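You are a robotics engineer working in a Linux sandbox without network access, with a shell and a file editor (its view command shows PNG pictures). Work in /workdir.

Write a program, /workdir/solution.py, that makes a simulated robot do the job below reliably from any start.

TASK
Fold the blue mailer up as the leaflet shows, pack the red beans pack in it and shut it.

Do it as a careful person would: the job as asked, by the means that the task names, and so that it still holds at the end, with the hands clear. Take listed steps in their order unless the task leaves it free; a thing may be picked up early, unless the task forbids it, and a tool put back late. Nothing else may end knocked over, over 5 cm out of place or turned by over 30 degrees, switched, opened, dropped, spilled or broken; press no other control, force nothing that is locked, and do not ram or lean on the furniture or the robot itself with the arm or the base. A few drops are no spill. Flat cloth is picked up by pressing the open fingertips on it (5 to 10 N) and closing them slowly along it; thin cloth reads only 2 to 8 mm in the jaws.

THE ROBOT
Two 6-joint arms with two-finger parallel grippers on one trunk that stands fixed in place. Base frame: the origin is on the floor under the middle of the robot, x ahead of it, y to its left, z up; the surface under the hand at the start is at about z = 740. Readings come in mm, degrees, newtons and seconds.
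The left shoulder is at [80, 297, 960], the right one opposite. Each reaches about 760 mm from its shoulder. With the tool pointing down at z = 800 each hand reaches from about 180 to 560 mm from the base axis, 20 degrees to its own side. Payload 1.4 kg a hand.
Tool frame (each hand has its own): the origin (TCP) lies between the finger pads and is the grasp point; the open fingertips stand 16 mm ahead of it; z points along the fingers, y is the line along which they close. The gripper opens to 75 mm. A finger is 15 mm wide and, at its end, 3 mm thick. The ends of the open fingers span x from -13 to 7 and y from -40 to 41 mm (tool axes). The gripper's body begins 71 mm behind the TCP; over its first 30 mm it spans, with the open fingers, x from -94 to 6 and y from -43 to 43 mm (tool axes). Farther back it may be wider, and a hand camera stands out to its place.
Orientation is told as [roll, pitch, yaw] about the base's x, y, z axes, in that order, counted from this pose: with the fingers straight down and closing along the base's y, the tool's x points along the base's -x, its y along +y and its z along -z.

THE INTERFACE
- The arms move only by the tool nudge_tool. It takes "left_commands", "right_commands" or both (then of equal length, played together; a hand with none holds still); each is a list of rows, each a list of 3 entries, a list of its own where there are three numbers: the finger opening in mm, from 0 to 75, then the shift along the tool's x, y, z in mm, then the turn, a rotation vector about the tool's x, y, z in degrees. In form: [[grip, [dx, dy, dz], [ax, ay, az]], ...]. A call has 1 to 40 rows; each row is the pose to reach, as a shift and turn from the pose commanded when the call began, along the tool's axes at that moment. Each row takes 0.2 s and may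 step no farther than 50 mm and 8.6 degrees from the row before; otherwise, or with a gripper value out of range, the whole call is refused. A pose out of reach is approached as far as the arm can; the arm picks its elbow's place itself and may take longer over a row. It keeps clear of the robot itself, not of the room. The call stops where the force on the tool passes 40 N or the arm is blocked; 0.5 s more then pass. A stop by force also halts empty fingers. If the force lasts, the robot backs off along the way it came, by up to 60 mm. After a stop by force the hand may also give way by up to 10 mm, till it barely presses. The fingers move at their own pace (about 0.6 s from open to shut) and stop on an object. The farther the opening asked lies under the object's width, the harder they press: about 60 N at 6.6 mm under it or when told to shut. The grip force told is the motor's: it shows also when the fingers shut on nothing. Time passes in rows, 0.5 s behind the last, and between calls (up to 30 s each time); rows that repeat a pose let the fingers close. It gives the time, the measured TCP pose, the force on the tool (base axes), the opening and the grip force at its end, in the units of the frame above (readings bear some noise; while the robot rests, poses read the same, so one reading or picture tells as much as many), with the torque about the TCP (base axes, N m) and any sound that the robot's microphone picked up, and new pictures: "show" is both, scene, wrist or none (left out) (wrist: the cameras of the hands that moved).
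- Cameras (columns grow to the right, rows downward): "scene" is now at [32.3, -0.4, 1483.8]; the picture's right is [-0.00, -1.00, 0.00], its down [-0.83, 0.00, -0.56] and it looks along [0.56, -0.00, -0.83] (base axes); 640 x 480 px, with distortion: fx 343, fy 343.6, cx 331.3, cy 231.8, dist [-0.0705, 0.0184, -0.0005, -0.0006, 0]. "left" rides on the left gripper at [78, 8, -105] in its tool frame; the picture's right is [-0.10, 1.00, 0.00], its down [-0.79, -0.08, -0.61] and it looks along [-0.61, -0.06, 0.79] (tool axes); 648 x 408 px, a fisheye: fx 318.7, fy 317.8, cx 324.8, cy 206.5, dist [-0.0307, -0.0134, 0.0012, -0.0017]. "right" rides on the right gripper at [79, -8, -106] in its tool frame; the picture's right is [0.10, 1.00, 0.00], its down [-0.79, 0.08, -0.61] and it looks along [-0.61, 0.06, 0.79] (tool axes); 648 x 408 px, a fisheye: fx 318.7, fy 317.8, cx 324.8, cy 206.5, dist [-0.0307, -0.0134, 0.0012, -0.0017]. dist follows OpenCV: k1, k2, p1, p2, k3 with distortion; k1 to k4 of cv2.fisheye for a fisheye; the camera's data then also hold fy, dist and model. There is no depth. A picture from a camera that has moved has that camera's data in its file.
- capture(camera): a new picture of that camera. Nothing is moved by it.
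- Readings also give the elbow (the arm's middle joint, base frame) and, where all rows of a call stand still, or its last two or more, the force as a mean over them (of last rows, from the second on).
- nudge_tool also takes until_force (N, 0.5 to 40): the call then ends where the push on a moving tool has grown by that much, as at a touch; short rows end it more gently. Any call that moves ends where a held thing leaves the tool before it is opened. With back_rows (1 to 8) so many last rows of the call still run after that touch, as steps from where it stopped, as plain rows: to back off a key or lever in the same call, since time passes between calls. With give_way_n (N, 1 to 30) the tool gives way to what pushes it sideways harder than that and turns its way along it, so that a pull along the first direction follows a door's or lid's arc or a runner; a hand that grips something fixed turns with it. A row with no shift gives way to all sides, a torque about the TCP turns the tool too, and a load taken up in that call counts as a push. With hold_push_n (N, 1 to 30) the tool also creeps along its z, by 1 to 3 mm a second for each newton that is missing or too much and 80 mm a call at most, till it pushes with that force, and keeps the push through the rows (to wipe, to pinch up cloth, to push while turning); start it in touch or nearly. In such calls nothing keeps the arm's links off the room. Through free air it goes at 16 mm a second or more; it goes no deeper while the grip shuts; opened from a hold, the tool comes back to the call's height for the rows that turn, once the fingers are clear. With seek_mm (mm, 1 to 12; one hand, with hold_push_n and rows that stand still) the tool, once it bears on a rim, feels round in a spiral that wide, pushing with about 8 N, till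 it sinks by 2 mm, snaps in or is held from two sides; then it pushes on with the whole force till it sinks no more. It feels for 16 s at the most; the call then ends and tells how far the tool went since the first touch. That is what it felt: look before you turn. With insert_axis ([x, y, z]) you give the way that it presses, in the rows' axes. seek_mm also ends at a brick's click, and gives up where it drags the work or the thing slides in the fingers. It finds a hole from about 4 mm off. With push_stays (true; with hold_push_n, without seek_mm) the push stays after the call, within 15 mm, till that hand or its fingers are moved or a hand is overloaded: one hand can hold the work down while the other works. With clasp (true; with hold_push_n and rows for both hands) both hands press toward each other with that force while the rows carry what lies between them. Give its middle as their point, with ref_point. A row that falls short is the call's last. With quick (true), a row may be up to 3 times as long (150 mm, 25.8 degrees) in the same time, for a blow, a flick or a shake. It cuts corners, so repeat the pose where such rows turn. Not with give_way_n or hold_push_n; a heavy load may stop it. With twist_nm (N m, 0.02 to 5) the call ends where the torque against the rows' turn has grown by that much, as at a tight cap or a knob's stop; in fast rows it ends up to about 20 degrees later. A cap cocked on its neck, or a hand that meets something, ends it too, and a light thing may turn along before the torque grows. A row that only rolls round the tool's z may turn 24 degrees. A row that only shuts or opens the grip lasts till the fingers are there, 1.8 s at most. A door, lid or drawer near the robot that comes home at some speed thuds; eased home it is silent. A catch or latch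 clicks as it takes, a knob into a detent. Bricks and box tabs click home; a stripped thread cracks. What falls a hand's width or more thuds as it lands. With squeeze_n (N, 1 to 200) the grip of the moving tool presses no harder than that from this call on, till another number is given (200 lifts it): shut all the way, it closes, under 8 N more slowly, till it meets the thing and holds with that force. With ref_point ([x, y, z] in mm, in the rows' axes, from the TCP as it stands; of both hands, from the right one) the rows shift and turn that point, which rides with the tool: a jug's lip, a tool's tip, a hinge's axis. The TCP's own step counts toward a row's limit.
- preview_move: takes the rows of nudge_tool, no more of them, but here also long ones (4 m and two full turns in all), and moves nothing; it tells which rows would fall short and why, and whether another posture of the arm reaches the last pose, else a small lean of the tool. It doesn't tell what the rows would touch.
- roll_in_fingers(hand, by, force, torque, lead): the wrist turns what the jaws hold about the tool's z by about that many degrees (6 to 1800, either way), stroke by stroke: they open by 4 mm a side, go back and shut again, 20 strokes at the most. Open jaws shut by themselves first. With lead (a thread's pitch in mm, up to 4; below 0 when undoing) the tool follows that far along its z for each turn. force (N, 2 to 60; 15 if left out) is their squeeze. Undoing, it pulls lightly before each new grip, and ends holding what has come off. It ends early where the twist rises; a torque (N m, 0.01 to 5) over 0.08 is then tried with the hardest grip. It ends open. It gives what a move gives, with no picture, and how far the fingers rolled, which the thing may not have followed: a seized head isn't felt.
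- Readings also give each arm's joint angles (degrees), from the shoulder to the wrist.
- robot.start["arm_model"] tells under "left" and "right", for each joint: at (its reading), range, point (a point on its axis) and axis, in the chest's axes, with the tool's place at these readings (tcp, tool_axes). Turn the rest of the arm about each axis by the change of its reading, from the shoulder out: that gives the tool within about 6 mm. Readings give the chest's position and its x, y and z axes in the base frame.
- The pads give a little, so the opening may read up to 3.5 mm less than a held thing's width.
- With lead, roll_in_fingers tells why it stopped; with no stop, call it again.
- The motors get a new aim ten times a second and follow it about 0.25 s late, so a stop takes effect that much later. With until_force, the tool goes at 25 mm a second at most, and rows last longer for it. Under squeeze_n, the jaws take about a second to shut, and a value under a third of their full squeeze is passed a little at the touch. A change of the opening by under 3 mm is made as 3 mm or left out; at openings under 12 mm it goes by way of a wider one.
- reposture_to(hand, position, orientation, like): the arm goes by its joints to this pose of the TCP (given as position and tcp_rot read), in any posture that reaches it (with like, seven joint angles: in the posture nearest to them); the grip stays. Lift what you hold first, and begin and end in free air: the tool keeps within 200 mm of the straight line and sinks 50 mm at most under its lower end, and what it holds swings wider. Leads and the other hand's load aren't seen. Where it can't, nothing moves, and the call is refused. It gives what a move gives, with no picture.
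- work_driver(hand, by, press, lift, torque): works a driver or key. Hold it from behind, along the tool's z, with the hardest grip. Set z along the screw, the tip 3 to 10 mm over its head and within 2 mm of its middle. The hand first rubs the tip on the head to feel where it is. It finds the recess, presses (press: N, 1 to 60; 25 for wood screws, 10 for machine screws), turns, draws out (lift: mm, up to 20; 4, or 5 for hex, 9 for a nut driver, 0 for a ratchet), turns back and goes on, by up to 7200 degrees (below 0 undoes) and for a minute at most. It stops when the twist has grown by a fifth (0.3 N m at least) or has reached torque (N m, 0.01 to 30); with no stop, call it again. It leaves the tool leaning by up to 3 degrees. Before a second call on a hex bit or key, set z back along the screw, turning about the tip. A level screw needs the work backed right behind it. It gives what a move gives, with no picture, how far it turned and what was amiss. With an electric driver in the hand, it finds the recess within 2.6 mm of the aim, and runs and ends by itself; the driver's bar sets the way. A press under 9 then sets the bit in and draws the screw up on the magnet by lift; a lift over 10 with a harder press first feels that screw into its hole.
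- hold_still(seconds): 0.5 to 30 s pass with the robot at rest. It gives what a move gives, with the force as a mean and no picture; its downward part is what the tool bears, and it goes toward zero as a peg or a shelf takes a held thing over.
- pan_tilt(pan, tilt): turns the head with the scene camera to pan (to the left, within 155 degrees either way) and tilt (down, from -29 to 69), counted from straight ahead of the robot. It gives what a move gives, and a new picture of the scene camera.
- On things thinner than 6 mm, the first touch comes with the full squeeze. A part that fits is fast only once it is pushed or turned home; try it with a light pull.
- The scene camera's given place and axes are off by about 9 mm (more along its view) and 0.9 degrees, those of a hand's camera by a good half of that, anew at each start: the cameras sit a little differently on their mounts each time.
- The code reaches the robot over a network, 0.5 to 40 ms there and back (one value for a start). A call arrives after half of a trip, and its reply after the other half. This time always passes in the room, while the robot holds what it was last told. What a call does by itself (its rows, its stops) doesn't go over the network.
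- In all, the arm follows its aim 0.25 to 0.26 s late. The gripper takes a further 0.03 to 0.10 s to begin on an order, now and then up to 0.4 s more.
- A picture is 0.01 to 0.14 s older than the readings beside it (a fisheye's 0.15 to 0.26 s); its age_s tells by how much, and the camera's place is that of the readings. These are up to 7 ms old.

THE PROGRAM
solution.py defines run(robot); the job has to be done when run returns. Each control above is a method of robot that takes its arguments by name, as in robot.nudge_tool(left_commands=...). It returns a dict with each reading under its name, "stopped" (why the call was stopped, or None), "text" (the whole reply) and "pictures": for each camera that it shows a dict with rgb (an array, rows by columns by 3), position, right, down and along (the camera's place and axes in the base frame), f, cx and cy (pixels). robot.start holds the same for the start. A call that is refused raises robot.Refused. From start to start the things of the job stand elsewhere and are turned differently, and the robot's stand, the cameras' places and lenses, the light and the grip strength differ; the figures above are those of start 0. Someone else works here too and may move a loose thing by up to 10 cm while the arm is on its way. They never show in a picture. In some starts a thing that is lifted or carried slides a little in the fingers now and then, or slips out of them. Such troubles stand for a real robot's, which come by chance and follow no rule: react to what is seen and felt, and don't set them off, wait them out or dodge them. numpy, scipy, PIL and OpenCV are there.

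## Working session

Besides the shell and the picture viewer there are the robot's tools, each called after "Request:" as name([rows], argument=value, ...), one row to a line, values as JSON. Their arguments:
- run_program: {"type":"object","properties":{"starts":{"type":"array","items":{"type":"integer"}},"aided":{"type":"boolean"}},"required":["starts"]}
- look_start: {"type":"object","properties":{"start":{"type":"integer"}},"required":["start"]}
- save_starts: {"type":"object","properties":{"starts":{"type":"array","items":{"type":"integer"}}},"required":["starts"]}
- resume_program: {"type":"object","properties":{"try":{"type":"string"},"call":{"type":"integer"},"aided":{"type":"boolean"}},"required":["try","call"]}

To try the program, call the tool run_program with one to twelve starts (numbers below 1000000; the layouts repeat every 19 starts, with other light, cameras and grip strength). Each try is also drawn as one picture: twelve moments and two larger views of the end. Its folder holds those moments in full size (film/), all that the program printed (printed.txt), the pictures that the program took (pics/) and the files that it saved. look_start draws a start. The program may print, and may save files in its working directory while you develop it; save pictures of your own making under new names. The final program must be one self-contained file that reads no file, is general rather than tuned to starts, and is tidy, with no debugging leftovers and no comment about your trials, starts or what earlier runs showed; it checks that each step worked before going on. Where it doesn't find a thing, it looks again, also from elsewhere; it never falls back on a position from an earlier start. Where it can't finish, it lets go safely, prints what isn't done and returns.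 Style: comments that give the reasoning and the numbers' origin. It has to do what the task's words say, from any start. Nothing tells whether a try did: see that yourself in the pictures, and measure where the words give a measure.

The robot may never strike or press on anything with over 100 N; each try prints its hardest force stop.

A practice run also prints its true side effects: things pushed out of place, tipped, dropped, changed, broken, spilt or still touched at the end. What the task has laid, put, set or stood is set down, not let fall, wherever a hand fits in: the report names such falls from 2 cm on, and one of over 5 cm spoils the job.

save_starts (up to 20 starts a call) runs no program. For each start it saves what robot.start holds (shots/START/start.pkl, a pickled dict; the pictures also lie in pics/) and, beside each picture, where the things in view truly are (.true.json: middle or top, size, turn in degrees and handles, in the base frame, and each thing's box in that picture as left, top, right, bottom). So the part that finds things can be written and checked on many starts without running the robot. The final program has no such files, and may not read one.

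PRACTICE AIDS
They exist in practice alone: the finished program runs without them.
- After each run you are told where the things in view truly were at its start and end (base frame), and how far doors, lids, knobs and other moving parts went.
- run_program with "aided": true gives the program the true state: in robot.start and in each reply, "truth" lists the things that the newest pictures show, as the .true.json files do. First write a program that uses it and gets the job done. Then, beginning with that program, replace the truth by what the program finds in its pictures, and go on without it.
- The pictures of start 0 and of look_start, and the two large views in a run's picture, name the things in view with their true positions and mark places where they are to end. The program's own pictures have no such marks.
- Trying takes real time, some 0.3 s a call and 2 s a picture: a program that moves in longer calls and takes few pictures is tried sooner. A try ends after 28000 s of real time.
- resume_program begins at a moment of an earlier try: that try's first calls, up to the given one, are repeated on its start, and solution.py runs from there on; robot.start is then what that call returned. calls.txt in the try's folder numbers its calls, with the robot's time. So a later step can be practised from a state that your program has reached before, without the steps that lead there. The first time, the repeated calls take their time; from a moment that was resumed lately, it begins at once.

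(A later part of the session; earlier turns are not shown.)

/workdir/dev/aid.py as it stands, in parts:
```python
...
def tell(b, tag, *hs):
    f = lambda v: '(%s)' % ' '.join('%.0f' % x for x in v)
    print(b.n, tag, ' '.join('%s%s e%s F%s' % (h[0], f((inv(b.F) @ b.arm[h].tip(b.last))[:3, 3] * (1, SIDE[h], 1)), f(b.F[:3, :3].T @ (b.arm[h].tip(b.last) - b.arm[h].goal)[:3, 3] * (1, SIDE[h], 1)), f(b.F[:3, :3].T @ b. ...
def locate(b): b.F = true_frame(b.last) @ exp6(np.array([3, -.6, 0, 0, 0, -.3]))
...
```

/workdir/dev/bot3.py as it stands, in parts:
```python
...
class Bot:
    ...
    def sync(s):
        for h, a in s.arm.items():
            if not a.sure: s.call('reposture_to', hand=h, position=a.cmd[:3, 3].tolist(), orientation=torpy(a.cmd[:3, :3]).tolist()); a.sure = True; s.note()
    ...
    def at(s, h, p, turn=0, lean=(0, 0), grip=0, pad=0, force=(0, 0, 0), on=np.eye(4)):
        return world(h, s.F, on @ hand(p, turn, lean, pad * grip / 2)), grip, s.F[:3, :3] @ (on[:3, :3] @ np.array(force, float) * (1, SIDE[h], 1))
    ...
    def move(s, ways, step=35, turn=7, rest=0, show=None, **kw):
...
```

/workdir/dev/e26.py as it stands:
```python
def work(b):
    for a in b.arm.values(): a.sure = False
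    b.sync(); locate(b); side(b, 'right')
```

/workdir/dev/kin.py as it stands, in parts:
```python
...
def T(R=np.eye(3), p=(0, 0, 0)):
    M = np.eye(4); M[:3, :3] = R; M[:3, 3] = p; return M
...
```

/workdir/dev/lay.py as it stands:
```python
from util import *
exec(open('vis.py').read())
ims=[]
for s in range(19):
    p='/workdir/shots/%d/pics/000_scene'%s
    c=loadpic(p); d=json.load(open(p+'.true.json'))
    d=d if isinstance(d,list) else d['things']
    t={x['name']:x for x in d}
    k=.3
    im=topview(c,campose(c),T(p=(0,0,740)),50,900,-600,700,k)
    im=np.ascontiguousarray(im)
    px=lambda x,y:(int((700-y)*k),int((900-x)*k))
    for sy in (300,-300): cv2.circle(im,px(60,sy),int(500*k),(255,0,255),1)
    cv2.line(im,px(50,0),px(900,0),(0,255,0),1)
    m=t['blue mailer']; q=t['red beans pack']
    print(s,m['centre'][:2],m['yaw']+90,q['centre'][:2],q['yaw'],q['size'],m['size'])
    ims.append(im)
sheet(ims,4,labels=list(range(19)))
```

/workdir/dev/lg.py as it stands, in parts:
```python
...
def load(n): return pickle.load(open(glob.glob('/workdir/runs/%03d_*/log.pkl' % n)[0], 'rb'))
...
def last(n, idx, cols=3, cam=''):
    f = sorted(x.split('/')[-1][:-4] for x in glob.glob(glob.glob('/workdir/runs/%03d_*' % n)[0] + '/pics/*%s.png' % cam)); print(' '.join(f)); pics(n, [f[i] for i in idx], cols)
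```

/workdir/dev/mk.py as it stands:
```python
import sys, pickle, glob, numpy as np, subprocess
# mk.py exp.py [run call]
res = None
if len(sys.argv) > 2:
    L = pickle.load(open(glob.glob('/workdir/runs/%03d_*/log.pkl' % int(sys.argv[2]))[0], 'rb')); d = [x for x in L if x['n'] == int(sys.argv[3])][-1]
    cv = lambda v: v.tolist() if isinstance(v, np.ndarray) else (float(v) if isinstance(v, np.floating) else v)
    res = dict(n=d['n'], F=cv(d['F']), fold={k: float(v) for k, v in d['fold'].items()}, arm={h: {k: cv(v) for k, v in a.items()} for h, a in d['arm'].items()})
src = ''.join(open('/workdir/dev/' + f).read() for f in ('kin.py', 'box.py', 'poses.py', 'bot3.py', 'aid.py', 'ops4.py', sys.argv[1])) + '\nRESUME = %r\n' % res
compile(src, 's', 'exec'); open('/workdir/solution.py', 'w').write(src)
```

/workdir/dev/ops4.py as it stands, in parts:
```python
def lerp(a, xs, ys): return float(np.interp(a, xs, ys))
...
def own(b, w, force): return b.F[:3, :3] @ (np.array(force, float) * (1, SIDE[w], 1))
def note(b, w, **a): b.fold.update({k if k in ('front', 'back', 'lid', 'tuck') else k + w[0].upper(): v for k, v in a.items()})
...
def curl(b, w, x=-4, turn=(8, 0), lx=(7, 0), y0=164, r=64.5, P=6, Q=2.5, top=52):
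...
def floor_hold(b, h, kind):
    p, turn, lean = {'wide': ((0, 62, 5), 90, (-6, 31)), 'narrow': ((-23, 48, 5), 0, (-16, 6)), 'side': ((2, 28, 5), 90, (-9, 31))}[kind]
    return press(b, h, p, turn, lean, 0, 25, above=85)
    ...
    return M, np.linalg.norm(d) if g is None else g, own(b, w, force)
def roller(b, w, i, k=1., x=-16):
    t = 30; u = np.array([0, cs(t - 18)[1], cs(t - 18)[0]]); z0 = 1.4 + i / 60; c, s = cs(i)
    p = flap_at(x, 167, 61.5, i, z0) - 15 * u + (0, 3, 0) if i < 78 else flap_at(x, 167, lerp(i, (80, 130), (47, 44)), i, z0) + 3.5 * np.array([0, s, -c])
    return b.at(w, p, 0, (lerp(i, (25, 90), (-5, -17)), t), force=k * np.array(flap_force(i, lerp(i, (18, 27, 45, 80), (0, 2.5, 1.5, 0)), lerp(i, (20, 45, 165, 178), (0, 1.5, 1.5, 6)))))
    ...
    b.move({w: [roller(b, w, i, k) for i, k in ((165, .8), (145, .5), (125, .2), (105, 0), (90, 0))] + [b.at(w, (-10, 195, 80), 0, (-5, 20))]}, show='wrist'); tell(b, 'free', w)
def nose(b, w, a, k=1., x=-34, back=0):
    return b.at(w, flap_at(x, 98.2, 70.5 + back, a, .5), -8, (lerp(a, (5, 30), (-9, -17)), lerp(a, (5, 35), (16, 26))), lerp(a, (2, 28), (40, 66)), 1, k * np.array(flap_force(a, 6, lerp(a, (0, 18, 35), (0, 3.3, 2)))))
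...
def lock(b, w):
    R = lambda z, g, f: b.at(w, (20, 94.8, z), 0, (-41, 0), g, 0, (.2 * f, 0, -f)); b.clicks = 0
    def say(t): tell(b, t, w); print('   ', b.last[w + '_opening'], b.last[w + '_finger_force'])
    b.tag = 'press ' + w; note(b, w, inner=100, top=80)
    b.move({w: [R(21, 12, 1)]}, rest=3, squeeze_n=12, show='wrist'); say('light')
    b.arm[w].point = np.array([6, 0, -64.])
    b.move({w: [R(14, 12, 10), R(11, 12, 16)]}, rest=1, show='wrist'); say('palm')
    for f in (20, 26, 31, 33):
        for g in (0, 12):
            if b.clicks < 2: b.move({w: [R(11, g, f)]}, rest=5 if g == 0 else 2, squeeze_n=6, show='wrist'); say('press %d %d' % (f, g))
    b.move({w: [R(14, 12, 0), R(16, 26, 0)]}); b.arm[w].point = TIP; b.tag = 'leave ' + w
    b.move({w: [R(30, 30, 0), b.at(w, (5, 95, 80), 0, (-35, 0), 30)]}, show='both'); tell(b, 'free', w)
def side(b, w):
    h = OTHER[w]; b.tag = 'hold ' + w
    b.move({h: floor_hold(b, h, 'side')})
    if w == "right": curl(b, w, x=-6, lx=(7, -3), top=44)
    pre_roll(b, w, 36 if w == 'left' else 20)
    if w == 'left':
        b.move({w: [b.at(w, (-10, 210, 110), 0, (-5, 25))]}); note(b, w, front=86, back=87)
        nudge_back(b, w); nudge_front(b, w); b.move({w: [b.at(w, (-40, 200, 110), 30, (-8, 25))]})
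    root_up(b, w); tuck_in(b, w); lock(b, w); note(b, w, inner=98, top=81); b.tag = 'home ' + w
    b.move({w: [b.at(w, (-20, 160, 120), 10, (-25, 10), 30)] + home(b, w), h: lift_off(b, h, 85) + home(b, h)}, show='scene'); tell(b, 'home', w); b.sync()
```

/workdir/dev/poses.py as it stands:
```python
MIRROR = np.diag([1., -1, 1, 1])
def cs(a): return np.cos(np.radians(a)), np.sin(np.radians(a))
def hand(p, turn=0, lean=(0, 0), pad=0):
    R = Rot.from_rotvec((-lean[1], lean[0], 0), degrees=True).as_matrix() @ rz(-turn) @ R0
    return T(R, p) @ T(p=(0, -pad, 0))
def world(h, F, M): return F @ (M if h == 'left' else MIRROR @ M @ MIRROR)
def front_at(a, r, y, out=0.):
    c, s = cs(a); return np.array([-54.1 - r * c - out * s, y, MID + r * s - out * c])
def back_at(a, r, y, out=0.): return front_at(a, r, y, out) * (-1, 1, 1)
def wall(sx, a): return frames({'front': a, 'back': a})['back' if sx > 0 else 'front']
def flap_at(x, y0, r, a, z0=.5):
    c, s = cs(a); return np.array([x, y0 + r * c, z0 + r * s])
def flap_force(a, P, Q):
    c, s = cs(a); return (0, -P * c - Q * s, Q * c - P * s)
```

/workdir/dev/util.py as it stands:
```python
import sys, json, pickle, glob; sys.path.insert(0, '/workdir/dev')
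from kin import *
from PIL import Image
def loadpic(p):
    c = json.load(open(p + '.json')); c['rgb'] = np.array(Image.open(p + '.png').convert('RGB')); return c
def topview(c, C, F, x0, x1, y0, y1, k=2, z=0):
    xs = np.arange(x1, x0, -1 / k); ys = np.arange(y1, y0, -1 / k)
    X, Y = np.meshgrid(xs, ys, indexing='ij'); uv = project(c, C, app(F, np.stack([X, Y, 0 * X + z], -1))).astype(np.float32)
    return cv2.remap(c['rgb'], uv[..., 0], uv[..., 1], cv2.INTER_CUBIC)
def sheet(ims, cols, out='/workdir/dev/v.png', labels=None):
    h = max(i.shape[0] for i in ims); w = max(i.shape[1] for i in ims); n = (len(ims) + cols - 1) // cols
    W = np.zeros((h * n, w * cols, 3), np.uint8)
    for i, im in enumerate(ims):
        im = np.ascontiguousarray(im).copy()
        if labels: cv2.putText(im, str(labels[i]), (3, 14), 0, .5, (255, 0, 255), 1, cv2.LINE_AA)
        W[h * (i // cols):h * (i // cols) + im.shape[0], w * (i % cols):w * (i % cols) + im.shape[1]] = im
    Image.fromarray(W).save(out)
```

Request:
resume_program(try="056_start18", call=108, aided=true)

```text
start 18: the program ran to its end; ended at 325 s after 29 calls; force stops 0; side effects: none; picture: runs/057_start18/film.png
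truly, at the start (base frame, mm): blue mailer middle [321.0, 96.0, 741.0], turned -74.0 degrees; red beans pack middle [412.0, -306.0, 758.0], turned -111.0 degrees; blue mailer inside top [325.0, 97.0, 743.0], turned -74.0 degrees; carrying knob middle [332.0, -491.0, 755.0], turned -90.0 degrees; blue mailer left outer wall middle [287.0, 221.0, 741.0], turned to -0.0 degrees (shut 90.0, open 0.0); toothpick cup middle [352.0, -571.0, 774.0], turned -90.0 degrees; blue mailer front wall middle [239.0, 73.0, 741.0], turned to 0.0 degrees (shut 90.0, open 0.0); blue mailer left front ear middle [209.0, 188.0, 741.0], turned to -0.0 degrees (shut 90.0, open 0.0); blue mailer back wall middle [404.0, 119.0, 741.0], turned to -0.0 degrees (shut 90.0, open 0.0); blue mailer left back ear middle [371.0, 233.0, 741.0], turned to 0.0 degrees (shut 90.0, open 0.0); blue mailer left wall top middle [277.0, 255.0, 741.0], turned to 0.0 degrees (shut 90.0, open 0.0); cayenne shaker middle [422.0, -501.0, 774.0], turned -90.0 degrees; blue mailer left inner wall middle [268.0, 288.0, 741.0], turned to 0.0 degrees (shut 90.0, open 0.0); blue mailer right outer wall middle [356.0, -29.0, 741.0], turned to -0.0 degrees (shut 90.0, open 0.0); blue mailer lid middle [485.0, 141.0, 741.0], turned to -0.0 degrees (shut 90.0, open 0.0); blue mailer left lid wing middle [455.0, 247.0, 741.0], turned to 0.0 degrees (shut 90.0, open 0.0)
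truly, at the end (base frame, mm): blue mailer middle [373.0, 54.0, 741.0], turned -89.0 degrees; red beans pack middle [412.0, -306.0, 758.0], turned -111.0 degrees; blue mailer inside top [377.0, 54.0, 743.0], turned -89.0 degrees; blue mailer right inner wall middle [377.0, -141.0, 764.0], turned to 10.2 degrees (shut 90.0, open 0.0); blue mailer right lid wing middle [435.0, -55.0, 857.0], turned to -1.4 degrees (shut 90.0, open 0.0); blue mailer left lid wing middle [430.0, 165.0, 857.0], turned to 0.1 degrees (shut 90.0, open 0.0); blue mailer left wall top middle [372.0, 149.0, 805.0], turned to 80.7 degrees (shut 90.0, open 0.0); blue mailer right wall top middle [376.0, -110.0, 750.0], turned to 9.2 degrees (shut 90.0, open 0.0); blue mailer right front ear middle [345.0, -43.0, 771.0], turned to 86.7 degrees (shut 90.0, open 0.0); blue mailer left front ear middle [342.0, 149.0, 771.0], turned to 89.5 degrees (shut 90.0, open 0.0); blue mailer left outer wall middle [372.0, 153.0, 773.0], turned to 89.6 degrees (shut 90.0, open 0.0); blue mailer left inner wall middle [372.0, 145.0, 775.0], turned to 98.5 degrees (shut 90.0, open 0.0); blue mailer right outer wall middle [375.0, -76.0, 745.0], turned to 6.7 degrees (shut 90.0, open 0.0); blue mailer right back ear middle [407.0, -47.0, 772.0], turned to 72.7 degrees (shut 90.0, open 0.0); blue mailer tuck flap middle [437.0, 55.0, 937.0], turned to -1.3 degrees (shut 90.0, open 0.0); blue mailer lid middle [432.0, 55.0, 857.0], turned to -1.5 degrees (shut 90.0, open 0.0)
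truly, parts that move: blue mailer left outer wall turns from 90 (shut) to 0 (open) degrees: -0 at the start, -0 to 89.6 on the way, 89.6 at the end; blue mailer front wall turns from 90 (shut) to 0 (open) degrees: 0 at the start, 0 to 91.3 on the way, 91.2 at the end; blue mailer left front ear turns from 90 (shut) to 0 (open) degrees: -0 at the start, -0 to 89.5 on the way, 89.5 at the end; blue mailer back wall turns from 90 (shut) to 0 (open) degrees: -0 at the start, -0 to 88.2 on the way, 88.2 at the end; blue mailer left back ear turns from 90 (shut) to 0 (open) degrees: 0 at the start, 0 to 89.5 on the way, 89.5 at the end; blue mailer left wall top turns from 90 (shut) to 0 (open) degrees: 0 at the start, 0 to 80.8 on the way, 80.7 at the end; blue mailer left inner wall turns from 90 (shut) to 0 (open) degrees: 0 at the start, 0 to 98.5 on the way, 98.5 at the end; blue mailer right outer wall turns from 90 (shut) to 0 (open) degrees: -0 at the start, -0 to 13.6 on the way, 6.7 at the end
113 curled r(-5 194 45) e(1 -2 0) F(-1 7 1) | M(372 55 741)1 t0 bw=88 fw=88 lbe=90 lfe=90 liw=98 low=90 lwt=81 rbe=91 rfe=87 riw=25 rwt=20 
114 free r(-8 224 27) e(-0 1 -1) F(-1 -0 2) | l=-1 riw=6 rwt=4 
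117 roll r(-18 160 1) e(-2 36 -9) F(-4 13 17) | riw=33 row=12 rwt=44 
118 free r(-11 196 79) e(-1 1 -1) F(-4 1 -0) | riw=16 row=14 rwt=22 
120 lifted r(-33 105 66) e(-1 -23 11) F(3 -1 -0) | riw=10 rlw=-1 row=7 rwt=9 
122 root r(-16 62 72) e(-0 -6 3) F(-3 3 0) | fw=91 rfe=78 
123 leaned r(24 72 75) e(4 -5 7) F(-1 0 2) | 
124 in r(20 83 27) e(-0 -3 1) F(-1 3 2) | rbe=63 
125 light r(20 95 20) e(-0 -0 -1) F(-1 2 1) | rbe=62 rfe=82 
    13.1 0.1
126 palm r(15 101 5) e(-5 6 -6) F(-4 1 16) | rbe=56 row=1 
    13.3 0.0
127 press 20 0 r(16 98 5) e(-4 3 -6) F(-4 -1 19) | rbe=68 rfe=88 row=7 
    0.2 58.9
128 press 20 12 r(17 93 5) e(-3 -1 -6) F(-6 -1 17) | rbe=65 row=3 
    12.0 0.1
129 press 26 0 r(17 94 4) e(-3 -0 -7) F(-6 -1 23) | rbe=72 rfe=93 row=7 
    1.3 3.7
130 press 26 12 r(18 93 4) e(-2 -2 -7) F(-6 -2 19) | rbe=64 rfe=88 
    12.2 0.0
131 press 31 0 r(18 94 3) e(-2 -1 -8) F(-6 -0 25) | rbe=70 rfe=93 
    2.5 3.1
132 press 31 12 r(19 93 3) e(-1 -2 -8) F(-6 -2 24) | rbe=64 rfe=90 
    12.0 0.1
133 press 33 0 r(19 97 1) e(-1 2 -10) F(-7 -0 27) | rbe=70 rfe=92 
    0.0 54.3
134 press 33 12 r(19 92 2) e(-1 -3 -9) F(-5 -1 25) | rbe=67 
    11.8 0.2
136 free r(6 95 80) e(1 -0 -0) F(-1 0 -3) | rbe=72 rfe=87 
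137 home r(-39 220 162) e(1 0 2) F(-0 -1 -2) | M(373 54 741)1 t0 tf=-1 
real 171
```

```bash
cd /workdir/dev; python3 -c "
from lg import *
last(57,[0,1,2,3,4,5],3)"; ls ../runs/057_start18/film
```

```text
141_scene 146_right 147_right 151_right 152_right 154_right 157_right 159_right 160_right 161_right 162_right 163_right 164_right 166_right 167_right 168_right 169_right 170_right 172_right 172_scene 173_scene
00_254s.png
01_262s.png
02_262s.png
03_277s.png
04_292s.png
05_292s.png
06_309s.png
07_309s.png
08_320s.png
09_325s.png
10_325s.png
11_325s.png
```

View /workdir/dev/v.png

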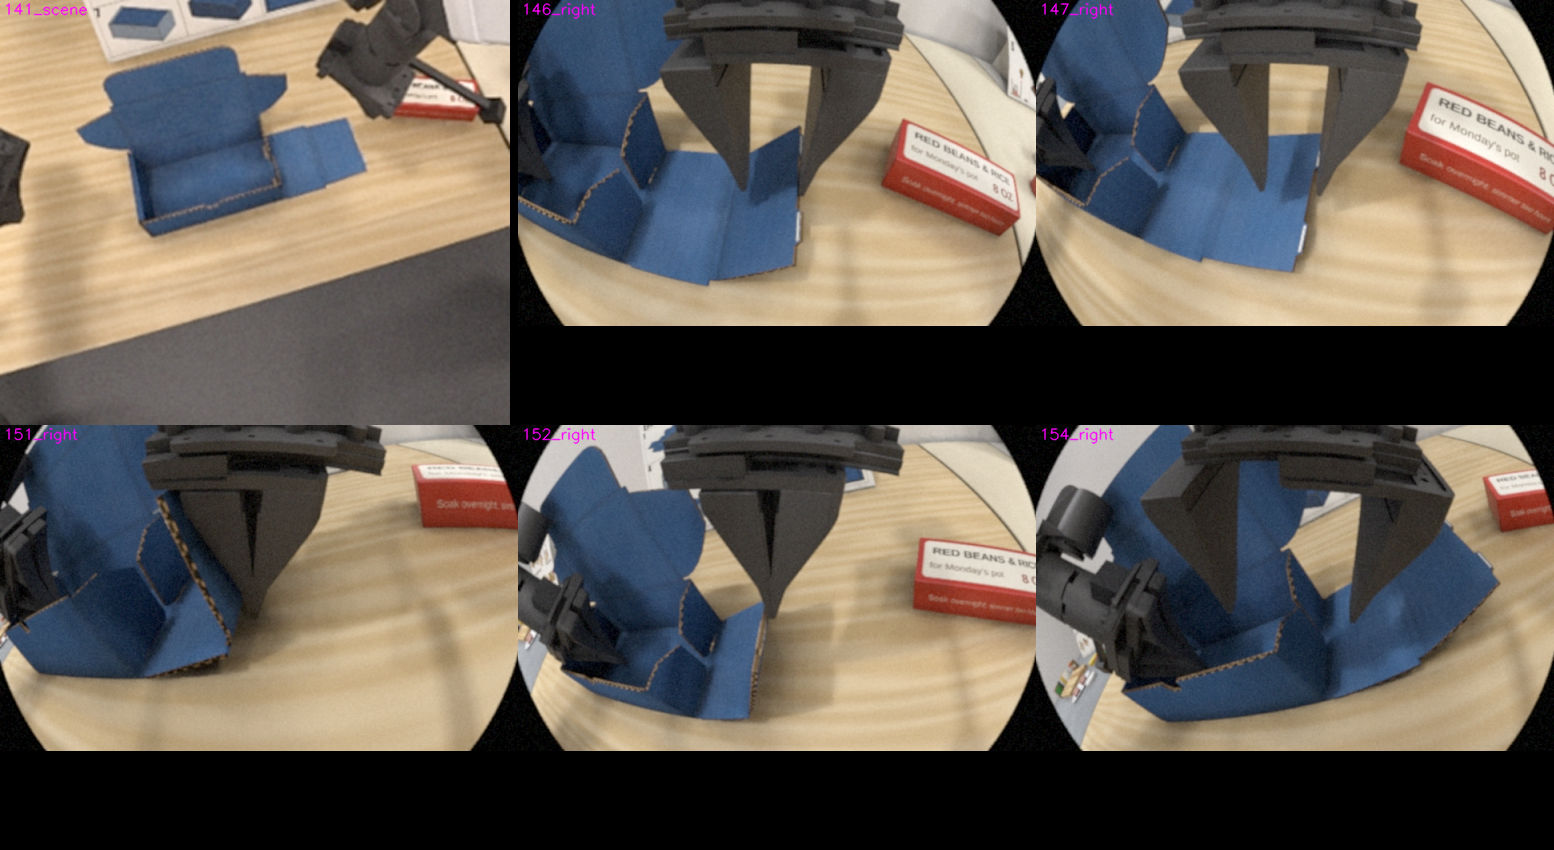

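```bash
cd /workdir/dev; cat > e27.py <<'E'
def work(b):
    for a in b.arm.values(): a.sure = False
    b.sync(); locate(b); w = 'right'; h = 'left'
    b.move({h: floor_hold(b, h, 'side')})
    curl(b, w, x=-6, lx=(7, -3), top=44); i0 = 20
    b.tag = 'to roll ' + w; first = roller(b, w, i0 - 2, 0); off = T(p=own(b, w, (0, 12, 0)))
    b.move({w: [(T(p=(0, 0, 60 if i0 > 30 else 20)) @ off @ first[0], 0, first[2])]}, rest=2); b.move({w: [(off @ first[0], 0, first[2])]}); b.tag = 'roll ' + w; note(b, w, inner=150, top=26)
    tell(b, 'first', w)
    for A in ((20,), (27, 36), (46, 56), (66, 76), (90,), (105,), (120,), (135, 150), (165, 178)):
        b.move({w: [roller(b, w, i) for i in A]}, show='wrist'); tell(b, 'roll%d' % A[-1], w)
E
python3 mk.py e27.py 56 108
```

```text
(no output)
```

Request:
resume_program(try="056_start18", call=108, aided=true)

```text
start 18: the program ran to its end; ended at 285 s after 17 calls; force stops 0; side effects: kit box is still touched; kit box right roll is still touched; kit box right inner is still touched; picture: runs/058_start18/film.png
truly, at the start (base frame, mm): blue mailer middle [321.0, 96.0, 741.0], turned -74.0 degrees; red beans pack middle [412.0, -306.0, 758.0], turned -111.0 degrees; blue mailer inside top [325.0, 97.0, 743.0], turned -74.0 degrees; carrying knob middle [332.0, -491.0, 755.0], turned -90.0 degrees; blue mailer left outer wall middle [287.0, 221.0, 741.0], turned to -0.0 degrees (shut 90.0, open 0.0); toothpick cup middle [352.0, -571.0, 774.0], turned -90.0 degrees; blue mailer front wall middle [239.0, 73.0, 741.0], turned to 0.0 degrees (shut 90.0, open 0.0); blue mailer left front ear middle [209.0, 188.0, 741.0], turned to -0.0 degrees (shut 90.0, open 0.0); blue mailer back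 wall middle [404.0, 119.0, 741.0], turned to -0.0 degrees (shut 90.0, open 0.0); blue mailer left back ear middle [371.0, 233.0, 741.0], turned to 0.0 degrees (shut 90.0, open 0.0); blue mailer left wall top middle [277.0, 255.0, 741.0], turned to 0.0 degrees (shut 90.0, open 0.0); cayenne shaker middle [422.0, -501.0, 774.0], turned -90.0 degrees; blue mailer left inner wall middle [268.0, 288.0, 741.0], turned to 0.0 degrees (shut 90.0, open 0.0); blue mailer right outer wall middle [356.0, -29.0, 741.0], turned to -0.0 degrees (shut 90.0, open 0.0); blue mailer lid middle [485.0, 141.0, 741.0], turned to -0.0 degrees (shut 90.0, open 0.0); blue mailer left lid wing middle [455.0, 247.0, 741.0], turned to 0.0 degrees (shut 90.0, open 0.0)
truly, at the end (base frame, mm): blue mailer middle [372.0, 55.0, 741.0], turned -89.0 degrees; red beans pack middle [412.0, -306.0, 758.0], turned -111.0 degrees; blue mailer inside top [376.0, 55.0, 743.0], turned -89.0 degrees; blue mailer right wall top middle [375.0, -107.0, 758.0], turned to 40.1 degrees (shut 90.0, open 0.0); blue mailer right inner wall middle [375.0, -109.0, 792.0], turned to 36.4 degrees (shut 90.0, open 0.0); blue mailer right outer wall middle [374.0, -74.0, 748.0], turned to 12.5 degrees (shut 90.0, open 0.0); blue mailer left inner wall middle [371.0, 146.0, 775.0], turned to 98.5 degrees (shut 90.0, open 0.0); blue mailer left outer wall middle [371.0, 154.0, 773.0], turned to 89.6 degrees (shut 90.0, open 0.0); blue mailer front wall middle [317.0, 54.0, 773.0], turned to 87.9 degrees (shut 90.0, open 0.0); blue mailer left front ear middle [339.0, 150.0, 772.0], turned to 89.5 degrees (shut 90.0, open 0.0); blue mailer left back ear middle [402.0, 151.0, 772.0], turned to 89.5 degrees (shut 90.0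, open 0.0); blue mailer back wall middle [427.0, 56.0, 773.0], turned to 87.9 degrees (shut 90.0, open 0.0); blue mailer left wall top middle [371.0, 150.0, 805.0], turned to 80.8 degrees (shut 90.0, open 0.0); blue mailer right front ear middle [343.0, -42.0, 772.0], turned to 86.7 degrees (shut 90.0, open 0.0); blue mailer right back ear middle [405.0, -39.0, 772.0], turned to 91.0 degrees (shut 90.0, open 0.0); blue mailer lid middle [431.0, 56.0, 857.0], turned to -1.0 degrees (shut 90.0, open 0.0)
truly, parts that move: blue mailer left outer wall turns from 90 (shut) to 0 (open) degrees: -0 at the start, -0 to 89.6 on the way, 89.6 at the end; blue mailer front wall turns from 90 (shut) to 0 (open) degrees: 0 at the start, 0 to 87.9 on the way, 87.9 at the end; blue mailer left front ear turns from 90 (shut) to 0 (open) degrees: -0 at the start, -0 to 89.5 on the way, 89.5 at the end; blue mailer back wall turns from 90 (shut) to 0 (open) degrees: -0 at the start, -0 to 87.9 on the way, 87.9 at the end; blue mailer left back ear turns from 90 (shut) to 0 (open) degrees: 0 at the start, 0 to 89.5 on the way, 89.5 at the end; blue mailer left wall top turns from 90 (shut) to 0 (open) degrees: 0 at the start, 0 to 80.8 on the way, 80.8 at the end; blue mailer left inner wall turns from 90 (shut) to 0 (open) degrees: 0 at the start, 0 to 98.5 on the way, 98.5 at the end; blue mailer right outer wall turns from 90 (shut) to 0 (open) degrees: -0 at the start, -0 to 36.8 on the way, 12.5 at the end
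113 curled r(-4 195 45) e(2 -2 -0) F(-1 7 1) | M(372 55 741)1 t0 bw=88 fw=88 lbe=90 lfe=90 liw=98 low=90 lwt=81 rbe=91 rfe=87 riw=25 rwt=19 
114 free r(-8 224 28) e(-0 2 -1) F(1 -1 1) | l=-1 riw=6 rwt=4 
116 first r(-19 238 5) e(-3 1 -1) F(-2 1 1) | 
117 roll20 r(-19 231 5) e(-3 6 -4) F(2 3 -2) | 
118 roll36 r(-18 226 21) e(-2 9 -3) F(3 6 0) | riw=13 rwt=10 
119 roll56 r(-15 213 36) e(1 12 -2) F(3 6 2) | riw=23 rwt=18 
120 roll76 r(-13 183 49) e(3 1 1) F(3 2 -0) | riw=40 row=8 rwt=22 
121 roll90 r(-16 174 48) e(-0 3 -1) F(4 2 -0) | riw=38 row=15 
122 roll105 r(-16 165 44) e(-0 6 -4) F(-4 4 0) | riw=33 row=25 rwt=19 
123 roll120 r(-19 153 39) e(-3 5 -5) F(-2 3 2) | riw=27 row=37 rwt=15 
124 roll150 r(-18 148 25) e(-2 17 -4) F(-3 10 7) | rwt=20 
125 roll178 r(-19 160 0) e(-3 36 -9) F(-3 14 20) | riw=36 row=12 rwt=40 
real 61
```

```bash
cd /workdir/dev
python3 - <<'E'
s=open('ops4.py').read()
a=s.index('def roller'); e=s.index('def nose')
s=s[:a]+'''def roller(b, w, i, k=1., x=-20):
    f = lambda xs, ys: lerp(i, xs, ys); t = f((15, 45, 75, 105, 135), (28, 14, 2, 2, 24)); u = np.array([0, cs(t - 18)[1], cs(t - 18)[0]]); z0 = 1.4 + i / 60; c, s = cs(i)
    p = flap_at(x, 167, 61.5, i, z0) - f((10, 20, 45, 105), (11, 15, 14, 21)) * u + (0, 3, 0) if i < 106 else flap_at(x, 167, f((105, 150), (41, 44)), i, z0) + 3.5 * np.array([0, s, -c])
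    return b.at(w, p, 0, (f((25, 90), (-5, -17)), t), force=k * np.array(flap_force(i, f((10, 20, 45, 75, 105, 130), (0, 3, 3, 2, 1, 0)), f((10, 25, 75, 120, 165, 178), (0, 2.5, 2.8, 2, 1.5, 6)))))
def pre_roll(b, w, i0=36):
    b.tag = 'to roll ' + w; first = roller(b, w, i0 - 2, 0); off = T(p=own(b, w, (0, 12, 0)))
    b.move({w: [(T(p=(0, 0, 60 if i0 > 30 else 20)) @ off @ first[0], 0, first[2])]}, rest=2); b.move({w: [(off @ first[0], 0, first[2])]}); b.tag = 'roll ' + w; note(b, w, inner=150, top=26)
    for A in ((12, 20, 27, 36), (46, 56), (66, 76), (90,), (105,), (120,), (135, 150), (165, 178)):
        b.move({w: [roller(b, w, i) for i in A if i >= i0]}, rest=12 * (A[-1] > 170), show='wrist'); tell(b, 'roll%d' % A[-1], w)
    b.tag = 'unroll ' + w; note(b, w, inner=90, top=12)
    b.move({w: [roller(b, w, i, k) for i, k in ((165, .8), (145, .5), (125, .2), (110, 0))] + [b.at(w, (-15, 175, 55), 0, (-12, 15)), b.at(w, (-10, 195, 80), 0, (-5, 20))]}, show='wrist'); tell(b, 'free', w)
'''+s[e:]
s=s.replace("36 if w == 'left' else 20","36 if w == 'left' else 12")
open('ops4.py','w').write(s)
E
python3 mk.py e26.py 56 108; python3 dry.py 372 55 | grep -E 'curl|roll'
```

```text
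curl r n32 J31: tip/innerR -2@13
to roll right r n5 J49: tip/innerR 3@1
roll right r n18 J45: tip/innerR -1@17, tip/outerR 3@17, base/wingR 5@17
unroll right r n11 J45: base/innerR -7@0, fing/innerR -6@2, tip/innerR -5@4, base/wingR 5@0
```

Request:
resume_program(try="056_start18", call=108, aided=true)

```text
start 18: the program ran to its end; ended at 332 s after 39 calls; force stops 0; side effects: none; picture: runs/059_start18/film.png
truly, at the start (base frame, mm): blue mailer middle [321.0, 96.0, 741.0], turned -74.0 degrees; red beans pack middle [412.0, -306.0, 758.0], turned -111.0 degrees; blue mailer inside top [325.0, 97.0, 743.0], turned -74.0 degrees; carrying knob middle [332.0, -491.0, 755.0], turned -90.0 degrees; blue mailer left outer wall middle [287.0, 221.0, 741.0], turned to -0.0 degrees (shut 90.0, open 0.0); toothpick cup middle [352.0, -571.0, 774.0], turned -90.0 degrees; blue mailer front wall middle [239.0, 73.0, 741.0], turned to 0.0 degrees (shut 90.0, open 0.0); blue mailer left front ear middle [209.0, 188.0, 741.0], turned to -0.0 degrees (shut 90.0, open 0.0); blue mailer back wall middle [404.0, 119.0, 741.0], turned to -0.0 degrees (shut 90.0, open 0.0); blue mailer left back ear middle [371.0, 233.0, 741.0], turned to 0.0 degrees (shut 90.0, open 0.0); blue mailer left wall top middle [277.0, 255.0, 741.0], turned to 0.0 degrees (shut 90.0, open 0.0); cayenne shaker middle [422.0, -501.0, 774.0], turned -90.0 degrees; blue mailer left inner wall middle [268.0, 288.0, 741.0], turned to 0.0 degrees (shut 90.0, open 0.0); blue mailer right outer wall middle [356.0, -29.0, 741.0], turned to -0.0 degrees (shut 90.0, open 0.0); blue mailer lid middle [485.0, 141.0, 741.0], turned to -0.0 degrees (shut 90.0, open 0.0); blue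 mailer left lid wing middle [455.0, 247.0, 741.0], turned to 0.0 degrees (shut 90.0, open 0.0)
truly, at the end (base frame, mm): blue mailer middle [373.0, 55.0, 741.0], turned -89.0 degrees; red beans pack middle [412.0, -306.0, 758.0], turned -111.0 degrees; blue mailer inside top [377.0, 55.0, 743.0], turned -89.0 degrees; blue mailer right wall top middle [375.0, -82.0, 795.0], turned to 35.8 degrees (shut 90.0, open 0.0); blue mailer right lid wing middle [434.0, -54.0, 857.0], turned to -0.3 degrees (shut 90.0, open 0.0); blue mailer left lid wing middle [430.0, 166.0, 857.0], turned to 0.1 degrees (shut 90.0, open 0.0); blue mailer right inner wall middle [374.0, -52.0, 803.0], turned to 82.1 degrees (shut 90.0, open 0.0); blue mailer left wall top middle [371.0, 150.0, 805.0], turned to 80.7 degrees (shut 90.0, open 0.0); blue mailer right outer wall middle [375.0, -63.0, 766.0], turned to 51.8 degrees (shut 90.0, open 0.0); blue mailer right front ear middle [343.0, -42.0, 772.0], turned to 86.7 degrees (shut 90.0, open 0.0); blue mailer left outer wall middle [371.0, 154.0, 773.0], turned to 89.6 degrees (shut 90.0, open 0.0); blue mailer left inner wall middle [371.0, 146.0, 775.0], turned to 98.5 degrees (shut 90.0, open 0.0); blue mailer tuck flap middle [437.0, 56.0, 937.0], turned to -1.3 degrees (shut 90.0, open 0.0); blue mailer lid middle [432.0, 56.0, 857.0], turned to -1.3 degrees (shut 90.0, open 0.0); blue mailer front wall middle [318.0, 54.0, 773.0], turned to 88.1 degrees (shut 90.0, open 0.0); blue mailer back wall middle [428.0, 56.0, 773.0], turned to 88.1 degrees (shut 90.0, open 0.0)
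truly, parts that move: blue mailer left outer wall turns from 90 (shut) to 0 (open) degrees: -0 at the start, -0 to 89.6 on the way, 89.6 at the end; blue mailer front wall turns from 90 (shut) to 0 (open) degrees: 0 at the start, 0 to 88.1 on the way, 88.1 at the end; blue mailer left front ear turns from 90 (shut) to 0 (open) degrees: -0 at the start, -0 to 89.5 on the way, 89.5 at the end; blue mailer back wall turns from 90 (shut) to 0 (open) degrees: -0 at the start, -0 to 88.1 on the way, 88.1 at the end; blue mailer left back ear turns from 90 (shut) to 0 (open) degrees: 0 at the start, 0 to 89.5 on the way, 89.5 at the end; blue mailer left wall top turns from 90 (shut) to 0 (open) degrees: 0 at the start, 0 to 80.8 on the way, 80.7 at the end; blue mailer left inner wall turns from 90 (shut) to 0 (open) degrees: 0 at the start, 0 to 98.5 on the way, 98.5 at the end; blue mailer right outer wall turns from 90 (shut) to 0 (open) degrees: -0 at the start, -0 to 90.5 on the way, 51.8 at the end
113 curled r(-4 194 45) e(2 -2 0) F(-0 6 1) | M(372 55 741)1 t0 bw=88 fw=88 lbe=90 lfe=90 liw=98 low=90 lwt=81 rbe=91 rfe=87 riw=25 rwt=20 
114 free r(-7 224 27) e(0 2 -1) F(1 -1 1) | l=-1 riw=7 rwt=4 
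117 roll36 r(-20 221 28) e(-0 1 4) F(4 5 0) | riw=19 rwt=14 
118 roll56 r(-19 213 41) e(1 6 3) F(-1 6 2) | riw=27 rwt=19 
119 roll76 r(-18 203 50) e(2 14 5) F(1 7 4) | riw=41 rwt=17 
120 roll90 r(-17 175 54) e(3 -0 8) F(0 1 2) | riw=70 
121 roll105 r(-21 159 41) e(-1 -1 -1) F(-3 4 1) | riw=89 
122 roll120 r(-21 152 40) e(-1 2 -2) F(3 -0 -1) | riw=100 row=2 
123 roll150 r(-22 137 25) e(-2 6 -3) F(-3 4 2) | riw=130 row=0 
124 roll178 r(-22 130 6) e(-2 7 -3) F(-2 2 8) | riw=154 rwt=26 
125 free r(-10 195 80) e(0 -0 0) F(-4 0 -1) | riw=87 rwt=11 
127 lifted r(-33 127 54) e(-1 -1 -2) F(3 4 0) | riw=86 row=30 rwt=12 
129 root r(-16 70 69) e(0 1 -1) F(-3 5 1) | rfe=89 riw=87 row=85 rwt=11 
130 leaned r(20 81 64) e(-0 4 -4) F(-0 1 2) | 
131 in r(20 84 27) e(0 -2 1) F(-3 4 4) | rbe=90 riw=136 row=90 rwt=18 
132 light r(21 90 25) e(1 -5 4) F(-3 2 4) | rfe=90 riw=132 rwt=31 
    19.8 10.5
133 press right stopped in row 6 (right hand): the held thing left the tool;
134 palm r(22 95 13) e(2 0 2) F(-6 1 21) | M(373 55 741)1 t0 riw=121 rwt=55 
    11.6 1.9
135 press 20 0 r(22 96 12) e(2 1 1) F(-5 -1 22) | riw=119 rwt=60 
    8.9 8.7
136 press 20 12 r(22 94 11) e(2 -1 0) F(-6 1 23) | riw=108 rwt=69 
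    12.7 0.9
137 press 26 0 r(20 96 9) e(0 2 -2) F(-5 -1 29) | 
    11.0 9.1
138 press 26 12 r(20 96 9) e(0 2 -2) F(-6 1 28) | 
    10.8 8.6
139 press 31 0 r(19 98 5) e(-1 3 -6) F(-7 1 30) | riw=109 
    10.8 7.5
140 press 31 12 r(19 98 5) e(-1 3 -6) F(-7 1 30) | 
    10.6 7.0
141 press 33 0 r(17 99 4) e(-3 4 -7) F(-8 -0 31) | 
    10.6 7.0
142 press 33 12 r(17 99 4) e(-3 5 -7) F(-7 -1 32) | 
    10.6 7.0
144 free r(4 96 77) e(-1 1 -3) F(0 -0 -3) | rfe=87 riw=82 row=53 rwt=36 tf=-1 
145 home r(-40 220 158) e(0 0 -2) F(-1 -1 -2) | row=52 
real 195
```

```bash
cd /workdir/dev
python3 - <<'E'
s=open('ops4.py').read()
a=s.index("    b.move({w: [R(21, 12, 1)]}"); e=s.index("    b.move({w: [R(14, 12, 0), R(16, 26, 0)]})")
s=s[:a]+'''    for g in (9.3, 8.3, 10.2):
        if b.clicks >= 2: break
        b.arm[w].point = np.array([6, 0, -64.]); b.arm[w].grip = g
        b.move({w: [R(21, g, 1)]}, rest=5, squeeze_n=40, show='wrist'); say('shut')
        for f in (16, 22, 28, 33):
            if b.clicks < 2: b.move({w: [R(12, g, f)]}, rest=2, show='wrist'); say('press %d' % f)
        b.move({w: [R(16, g, 0)]})
'''+s[e:].replace("R(14, 12, 0), R(16, 26, 0)", "R(16, 26, 0)", 1)
s=s.replace("for A in ((12, 20, 27, 36), (46, 56), (66, 76), (90,), (105,), (120,), (135, 150), (165, 178)):","for A in ((12, 20, 27, 36, 46, 56, 66, 76, 90, 105), (120, 135, 150, 165, 178)):")
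open('ops4.py','w').write(s)
E
python3 mk.py e26.py 56 108; python3 dry.py 372 55 | grep -E 'press|leave'
```

```text
press right r n61 J53: fing/topR -1@20, base/topR -1@20, base/outerR -1@20, fing/outerR -1@20, tip/outerR -1@20, tip/innerR -1@22, fing/innerR -1@20
leave right r n3 J53: 
```

Request:
resume_program(try="056_start18", call=108, aided=true)

```text
start 18: the program ran to its end; ended at 325 s after 31 calls; force stops 0; side effects: none; picture: runs/060_start18/film.png
truly, at the start (base frame, mm): blue mailer middle [321.0, 96.0, 741.0], turned -74.0 degrees; red beans pack middle [412.0, -306.0, 758.0], turned -111.0 degrees; blue mailer inside top [325.0, 97.0, 743.0], turned -74.0 degrees; carrying knob middle [332.0, -491.0, 755.0], turned -90.0 degrees; blue mailer left outer wall middle [287.0, 221.0, 741.0], turned to -0.0 degrees (shut 90.0, open 0.0); toothpick cup middle [352.0, -571.0, 774.0], turned -90.0 degrees; blue mailer front wall middle [239.0, 73.0, 741.0], turned to 0.0 degrees (shut 90.0, open 0.0); blue mailer left front ear middle [209.0, 188.0, 741.0], turned to -0.0 degrees (shut 90.0, open 0.0); blue mailer back wall middle [404.0, 119.0, 741.0], turned to -0.0 degrees (shut 90.0, open 0.0); blue mailer left back ear middle [371.0, 233.0, 741.0], turned to 0.0 degrees (shut 90.0, open 0.0); blue mailer left wall top middle [277.0, 255.0, 741.0], turned to 0.0 degrees (shut 90.0, open 0.0); cayenne shaker middle [422.0, -501.0, 774.0], turned -90.0 degrees; blue mailer left inner wall middle [268.0, 288.0, 741.0], turned to 0.0 degrees (shut 90.0, open 0.0); blue mailer right outer wall middle [356.0, -29.0, 741.0], turned to -0.0 degrees (shut 90.0, open 0.0); blue mailer lid middle [485.0, 141.0, 741.0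], turned to -0.0 degrees (shut 90.0, open 0.0); blue mailer left lid wing middle [455.0, 247.0, 741.0], turned to 0.0 degrees (shut 90.0, open 0.0)
truly, at the end (base frame, mm): blue mailer middle [373.0, 55.0, 741.0], turned -89.0 degrees; red beans pack middle [412.0, -306.0, 758.0], turned -111.0 degrees; blue mailer inside top [377.0, 55.0, 743.0], turned -89.0 degrees; blue mailer right lid wing middle [432.0, -55.0, 857.0], turned to 0.1 degrees (shut 90.0, open 0.0); blue mailer left lid wing middle [429.0, 166.0, 857.0], turned to 0.1 degrees (shut 90.0, open 0.0); blue mailer right wall top middle [375.0, -41.0, 805.0], turned to 79.0 degrees (shut 90.0, open 0.0); blue mailer left wall top middle [372.0, 150.0, 805.0], turned to 80.7 degrees (shut 90.0, open 0.0); blue mailer right outer wall middle [375.0, -44.0, 773.0], turned to 89.6 degrees (shut 90.0, open 0.0); blue mailer left outer wall middle [372.0, 153.0, 773.0], turned to 89.6 degrees (shut 90.0, open 0.0); blue mailer right inner wall middle [375.0, -37.0, 775.0], turned to 100.2 degrees (shut 90.0, open 0.0); blue mailer left inner wall middle [372.0, 146.0, 775.0], turned to 98.5 degrees (shut 90.0, open 0.0); blue mailer tuck flap middle [435.0, 56.0, 937.0], turned to -1.3 degrees (shut 90.0, open 0.0); blue mailer lid middle [431.0, 55.0, 857.0], turned to -1.5 degrees (shut 90.0, open 0.0); blue mailer front wall middle [319.0, 54.0, 773.0], turned to 89.2 degrees (shut 90.0, open 0.0); blue mailer back wall middle [428.0, 55.0, 773.0], turned to 89.1 degrees (shut 90.0, open 0.0); carrying knob middle [332.0, -491.0, 755.0], turned -90.0 degrees
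truly, parts that move: blue mailer left outer wall turns from 90 (shut) to 0 (open) degrees: -0 at the start, -0 to 89.6 on the way, 89.6 at the end; blue mailer front wall turns from 90 (shut) to 0 (open) degrees: 0 at the start, 0 to 89.2 on the way, 89.2 at the end; blue mailer left front ear turns from 90 (shut) to 0 (open) degrees: -0 at the start, -0 to 89.5 on the way, 89.5 at the end; blue mailer back wall turns from 90 (shut) to 0 (open) degrees: -0 at the start, -0 to 89.1 on the way, 89.1 at the end; blue mailer left back ear turns from 90 (shut) to 0 (open) degrees: 0 at the start, 0 to 89.5 on the way, 89.5 at the end; blue mailer left wall top turns from 90 (shut) to 0 (open) degrees: 0 at the start, 0 to 80.8 on the way, 80.7 at the end; blue mailer left inner wall turns from 90 (shut) to 0 (open) degrees: 0 at the start, 0 to 98.5 on the way, 98.5 at the end; blue mailer right outer wall turns from 90 (shut) to 0 (open) degrees: -0 at the start, -0 to 90.4 on the way, 89.6 at the end
113 curled r(-4 194 45) e(2 -2 0) F(-0 6 1) | M(372 55 741)1 t0 bw=88 fw=88 lbe=90 lfe=90 liw=98 low=90 lwt=81 rbe=91 rfe=87 riw=25 rwt=20 
114 free r(-7 224 27) e(0 2 -1) F(1 -1 1) | l=-1 riw=7 rwt=4 
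117 roll105 r(-21 164 43) e(-1 4 1) F(-2 3 2) | riw=82 rwt=17 
118 roll178 r(-22 130 6) e(-2 7 -3) F(-2 4 8) | riw=154 rwt=26 
119 free r(-10 195 79) e(-0 0 -1) F(-4 0 -0) | riw=87 rwt=11 
121 lifted r(-33 126 55) e(-1 -1 -1) F(2 3 0) | row=32 rwt=13 
123 root r(-16 69 69) e(0 1 -0) F(-5 6 1) | rfe=89 row=85 rwt=11 
124 leaned r(18 81 65) e(-2 4 -3) F(-2 4 1) | 
125 in r(21 85 28) e(1 -1 2) F(-2 3 3) | rbe=90 rfe=90 riw=137 row=90 rwt=18 
126 press right stopped in row 6 (right hand): the held thing left the tool;
127 press right stopped in row 3 (right hand): the held thing left the tool;
128 press right stopped in row 1 (right hand): the held thing left the tool;
129 shut r(22 95 25) e(2 -0 4) F(-3 3 5) | M(373 54 741)1 t0 riw=120 rwt=59 
    9.1 4.4
130 press 16 r(22 96 12) e(2 2 0) F(-3 1 17) | riw=119 rwt=61 
    9.1 4.2
131 press 22 r(22 97 12) e(2 2 -0) F(-4 -0 22) | riw=115 rwt=65 
    9.1 4.1
132 press 28 r(20 99 8) e(-0 4 -4) F(-6 -1 26) | riw=108 rwt=72 
    9.1 5.0
133 press right heard: click, click
133 press 33 r(18 101 3) e(-2 6 -9) F(-5 -1 28) | riw=100 rwt=80 
    9.3 5.5
136 free r(4 95 79) e(-1 -0 -1) F(-1 1 -3) | bw=89 fw=89 rwt=79 tf=-1 
137 home r(-38 220 160) e(2 -0 0) F(-1 -1 -2) | M(373 55 741)1 t0 
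real 177
```

```bash
cd /workdir/dev
python3 lay.py; python3 - <<'E'
from lg import *
L=load(60); print([d['n'] for d in L][-5:]); 
t=[x for x in L[-4:] if 'truth' in x][-1]['truth']
for x in t:
    if 'pack' in x['name'] or 'inside' in x['name']: print(x)
E
```

```text
0 [393.0, 253.0] 8.0 [492.0, -127.0] -146.0 [145.0, 56.0, 36.0] [196.0, 108.0, 3.0]
1 [235.0, 17.0] -5.0 [430.0, -180.0] -151.0 [145.0, 56.0, 36.0] [196.0, 108.0, 3.0]
2 [304.0, 165.0] 12.0 [460.0, -93.0] -95.0 [145.0, 56.0, 36.0] [196.0, 108.0, 3.0]
3 [418.0, 151.0] -1.0 [624.0, -118.0] -4.0 [145.0, 56.0, 36.0] [196.0, 108.0, 3.0]
4 [366.0, 226.0] -16.0 [355.0, -133.0] 52.0 [145.0, 56.0, 36.0] [196.0, 108.0, 3.0]
5 [416.0, 208.0] 31.0 [451.0, -107.0] 145.0 [145.0, 56.0, 36.0] [196.0, 108.0, 3.0]
6 [401.0, 187.0] 30.0 [488.0, -203.0] -96.0 [145.0, 56.0, 36.0] [196.0, 108.0, 3.0]
7 [409.0, 271.0] 15.0 [489.0, -102.0] 51.0 [145.0, 56.0, 36.0] [196.0, 108.0, 3.0]
8 [355.0, 300.0] 18.0 [558.0, -67.0] -8.0 [145.0, 56.0, 36.0] [196.0, 108.0, 3.0]
9 [250.0, 99.0] 4.0 [463.0, -103.0] 135.0 [145.0, 56.0, 36.0] [196.0, 108.0, 3.0]
10 [285.0, 150.0] 7.0 [431.0, -176.0] 60.0 [145.0, 56.0, 36.0] [196.0, 108.0, 3.0]
11 [293.0, 136.0] 10.0 [453.0, -151.0] -135.0 [145.0, 56.0, 36.0] [196.0, 108.0, 3.0]
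12 [370.0, 148.0] -27.0 [538.0, -183.0] -120.0 [145.0, 56.0, 36.0] [196.0, 108.0, 3.0]
13 [281.0, 134.0] 5.0 [411.0, -143.0] 114.0 [145.0, 56.0, 36.0] [196.0, 108.0, 3.0]
14 [374.0, 299.0] 30.0 [482.0, -130.0] 19.0 [145.0, 56.0, 36.0] [196.0, 108.0, 3.0]
15 [471.0, 140.0] 16.0 [515.0, -162.0] -169.0 [145.0, 56.0, 36.0] [196.0, 108.0, 3.0]
16 [404.0, 290.0] -26.0 [386.0, -95.0] 2.0 [145.0, 56.0, 36.0] [196.0, 108.0, 3.0]
17 [364.0, 163.0] -9.0 [421.0, -106.0] -126.0 [145.0, 56.0, 36.0] [196.0, 108.0, 3.0]
18 [321.0, 96.0] 16.0 [412.0, -306.0] -111.0 [145.0, 56.0, 36.0] [196.0, 108.0, 3.0]
[135, 136, 137, 138, 139]
{'name': 'red beans pack', 'centre': [412.0, -306.0, 758.0], 'size': [145.0, 56.0, 36.0], 'yaw': -111.0, 'tilt': 0, 'foot_top_z': [740.0, 776.0]}
{'name': 'blue mailer inside', 'top': [377.0, 55.0, 743.0], 'size': [152.0, 81.0], 'yaw': -89.0}
```

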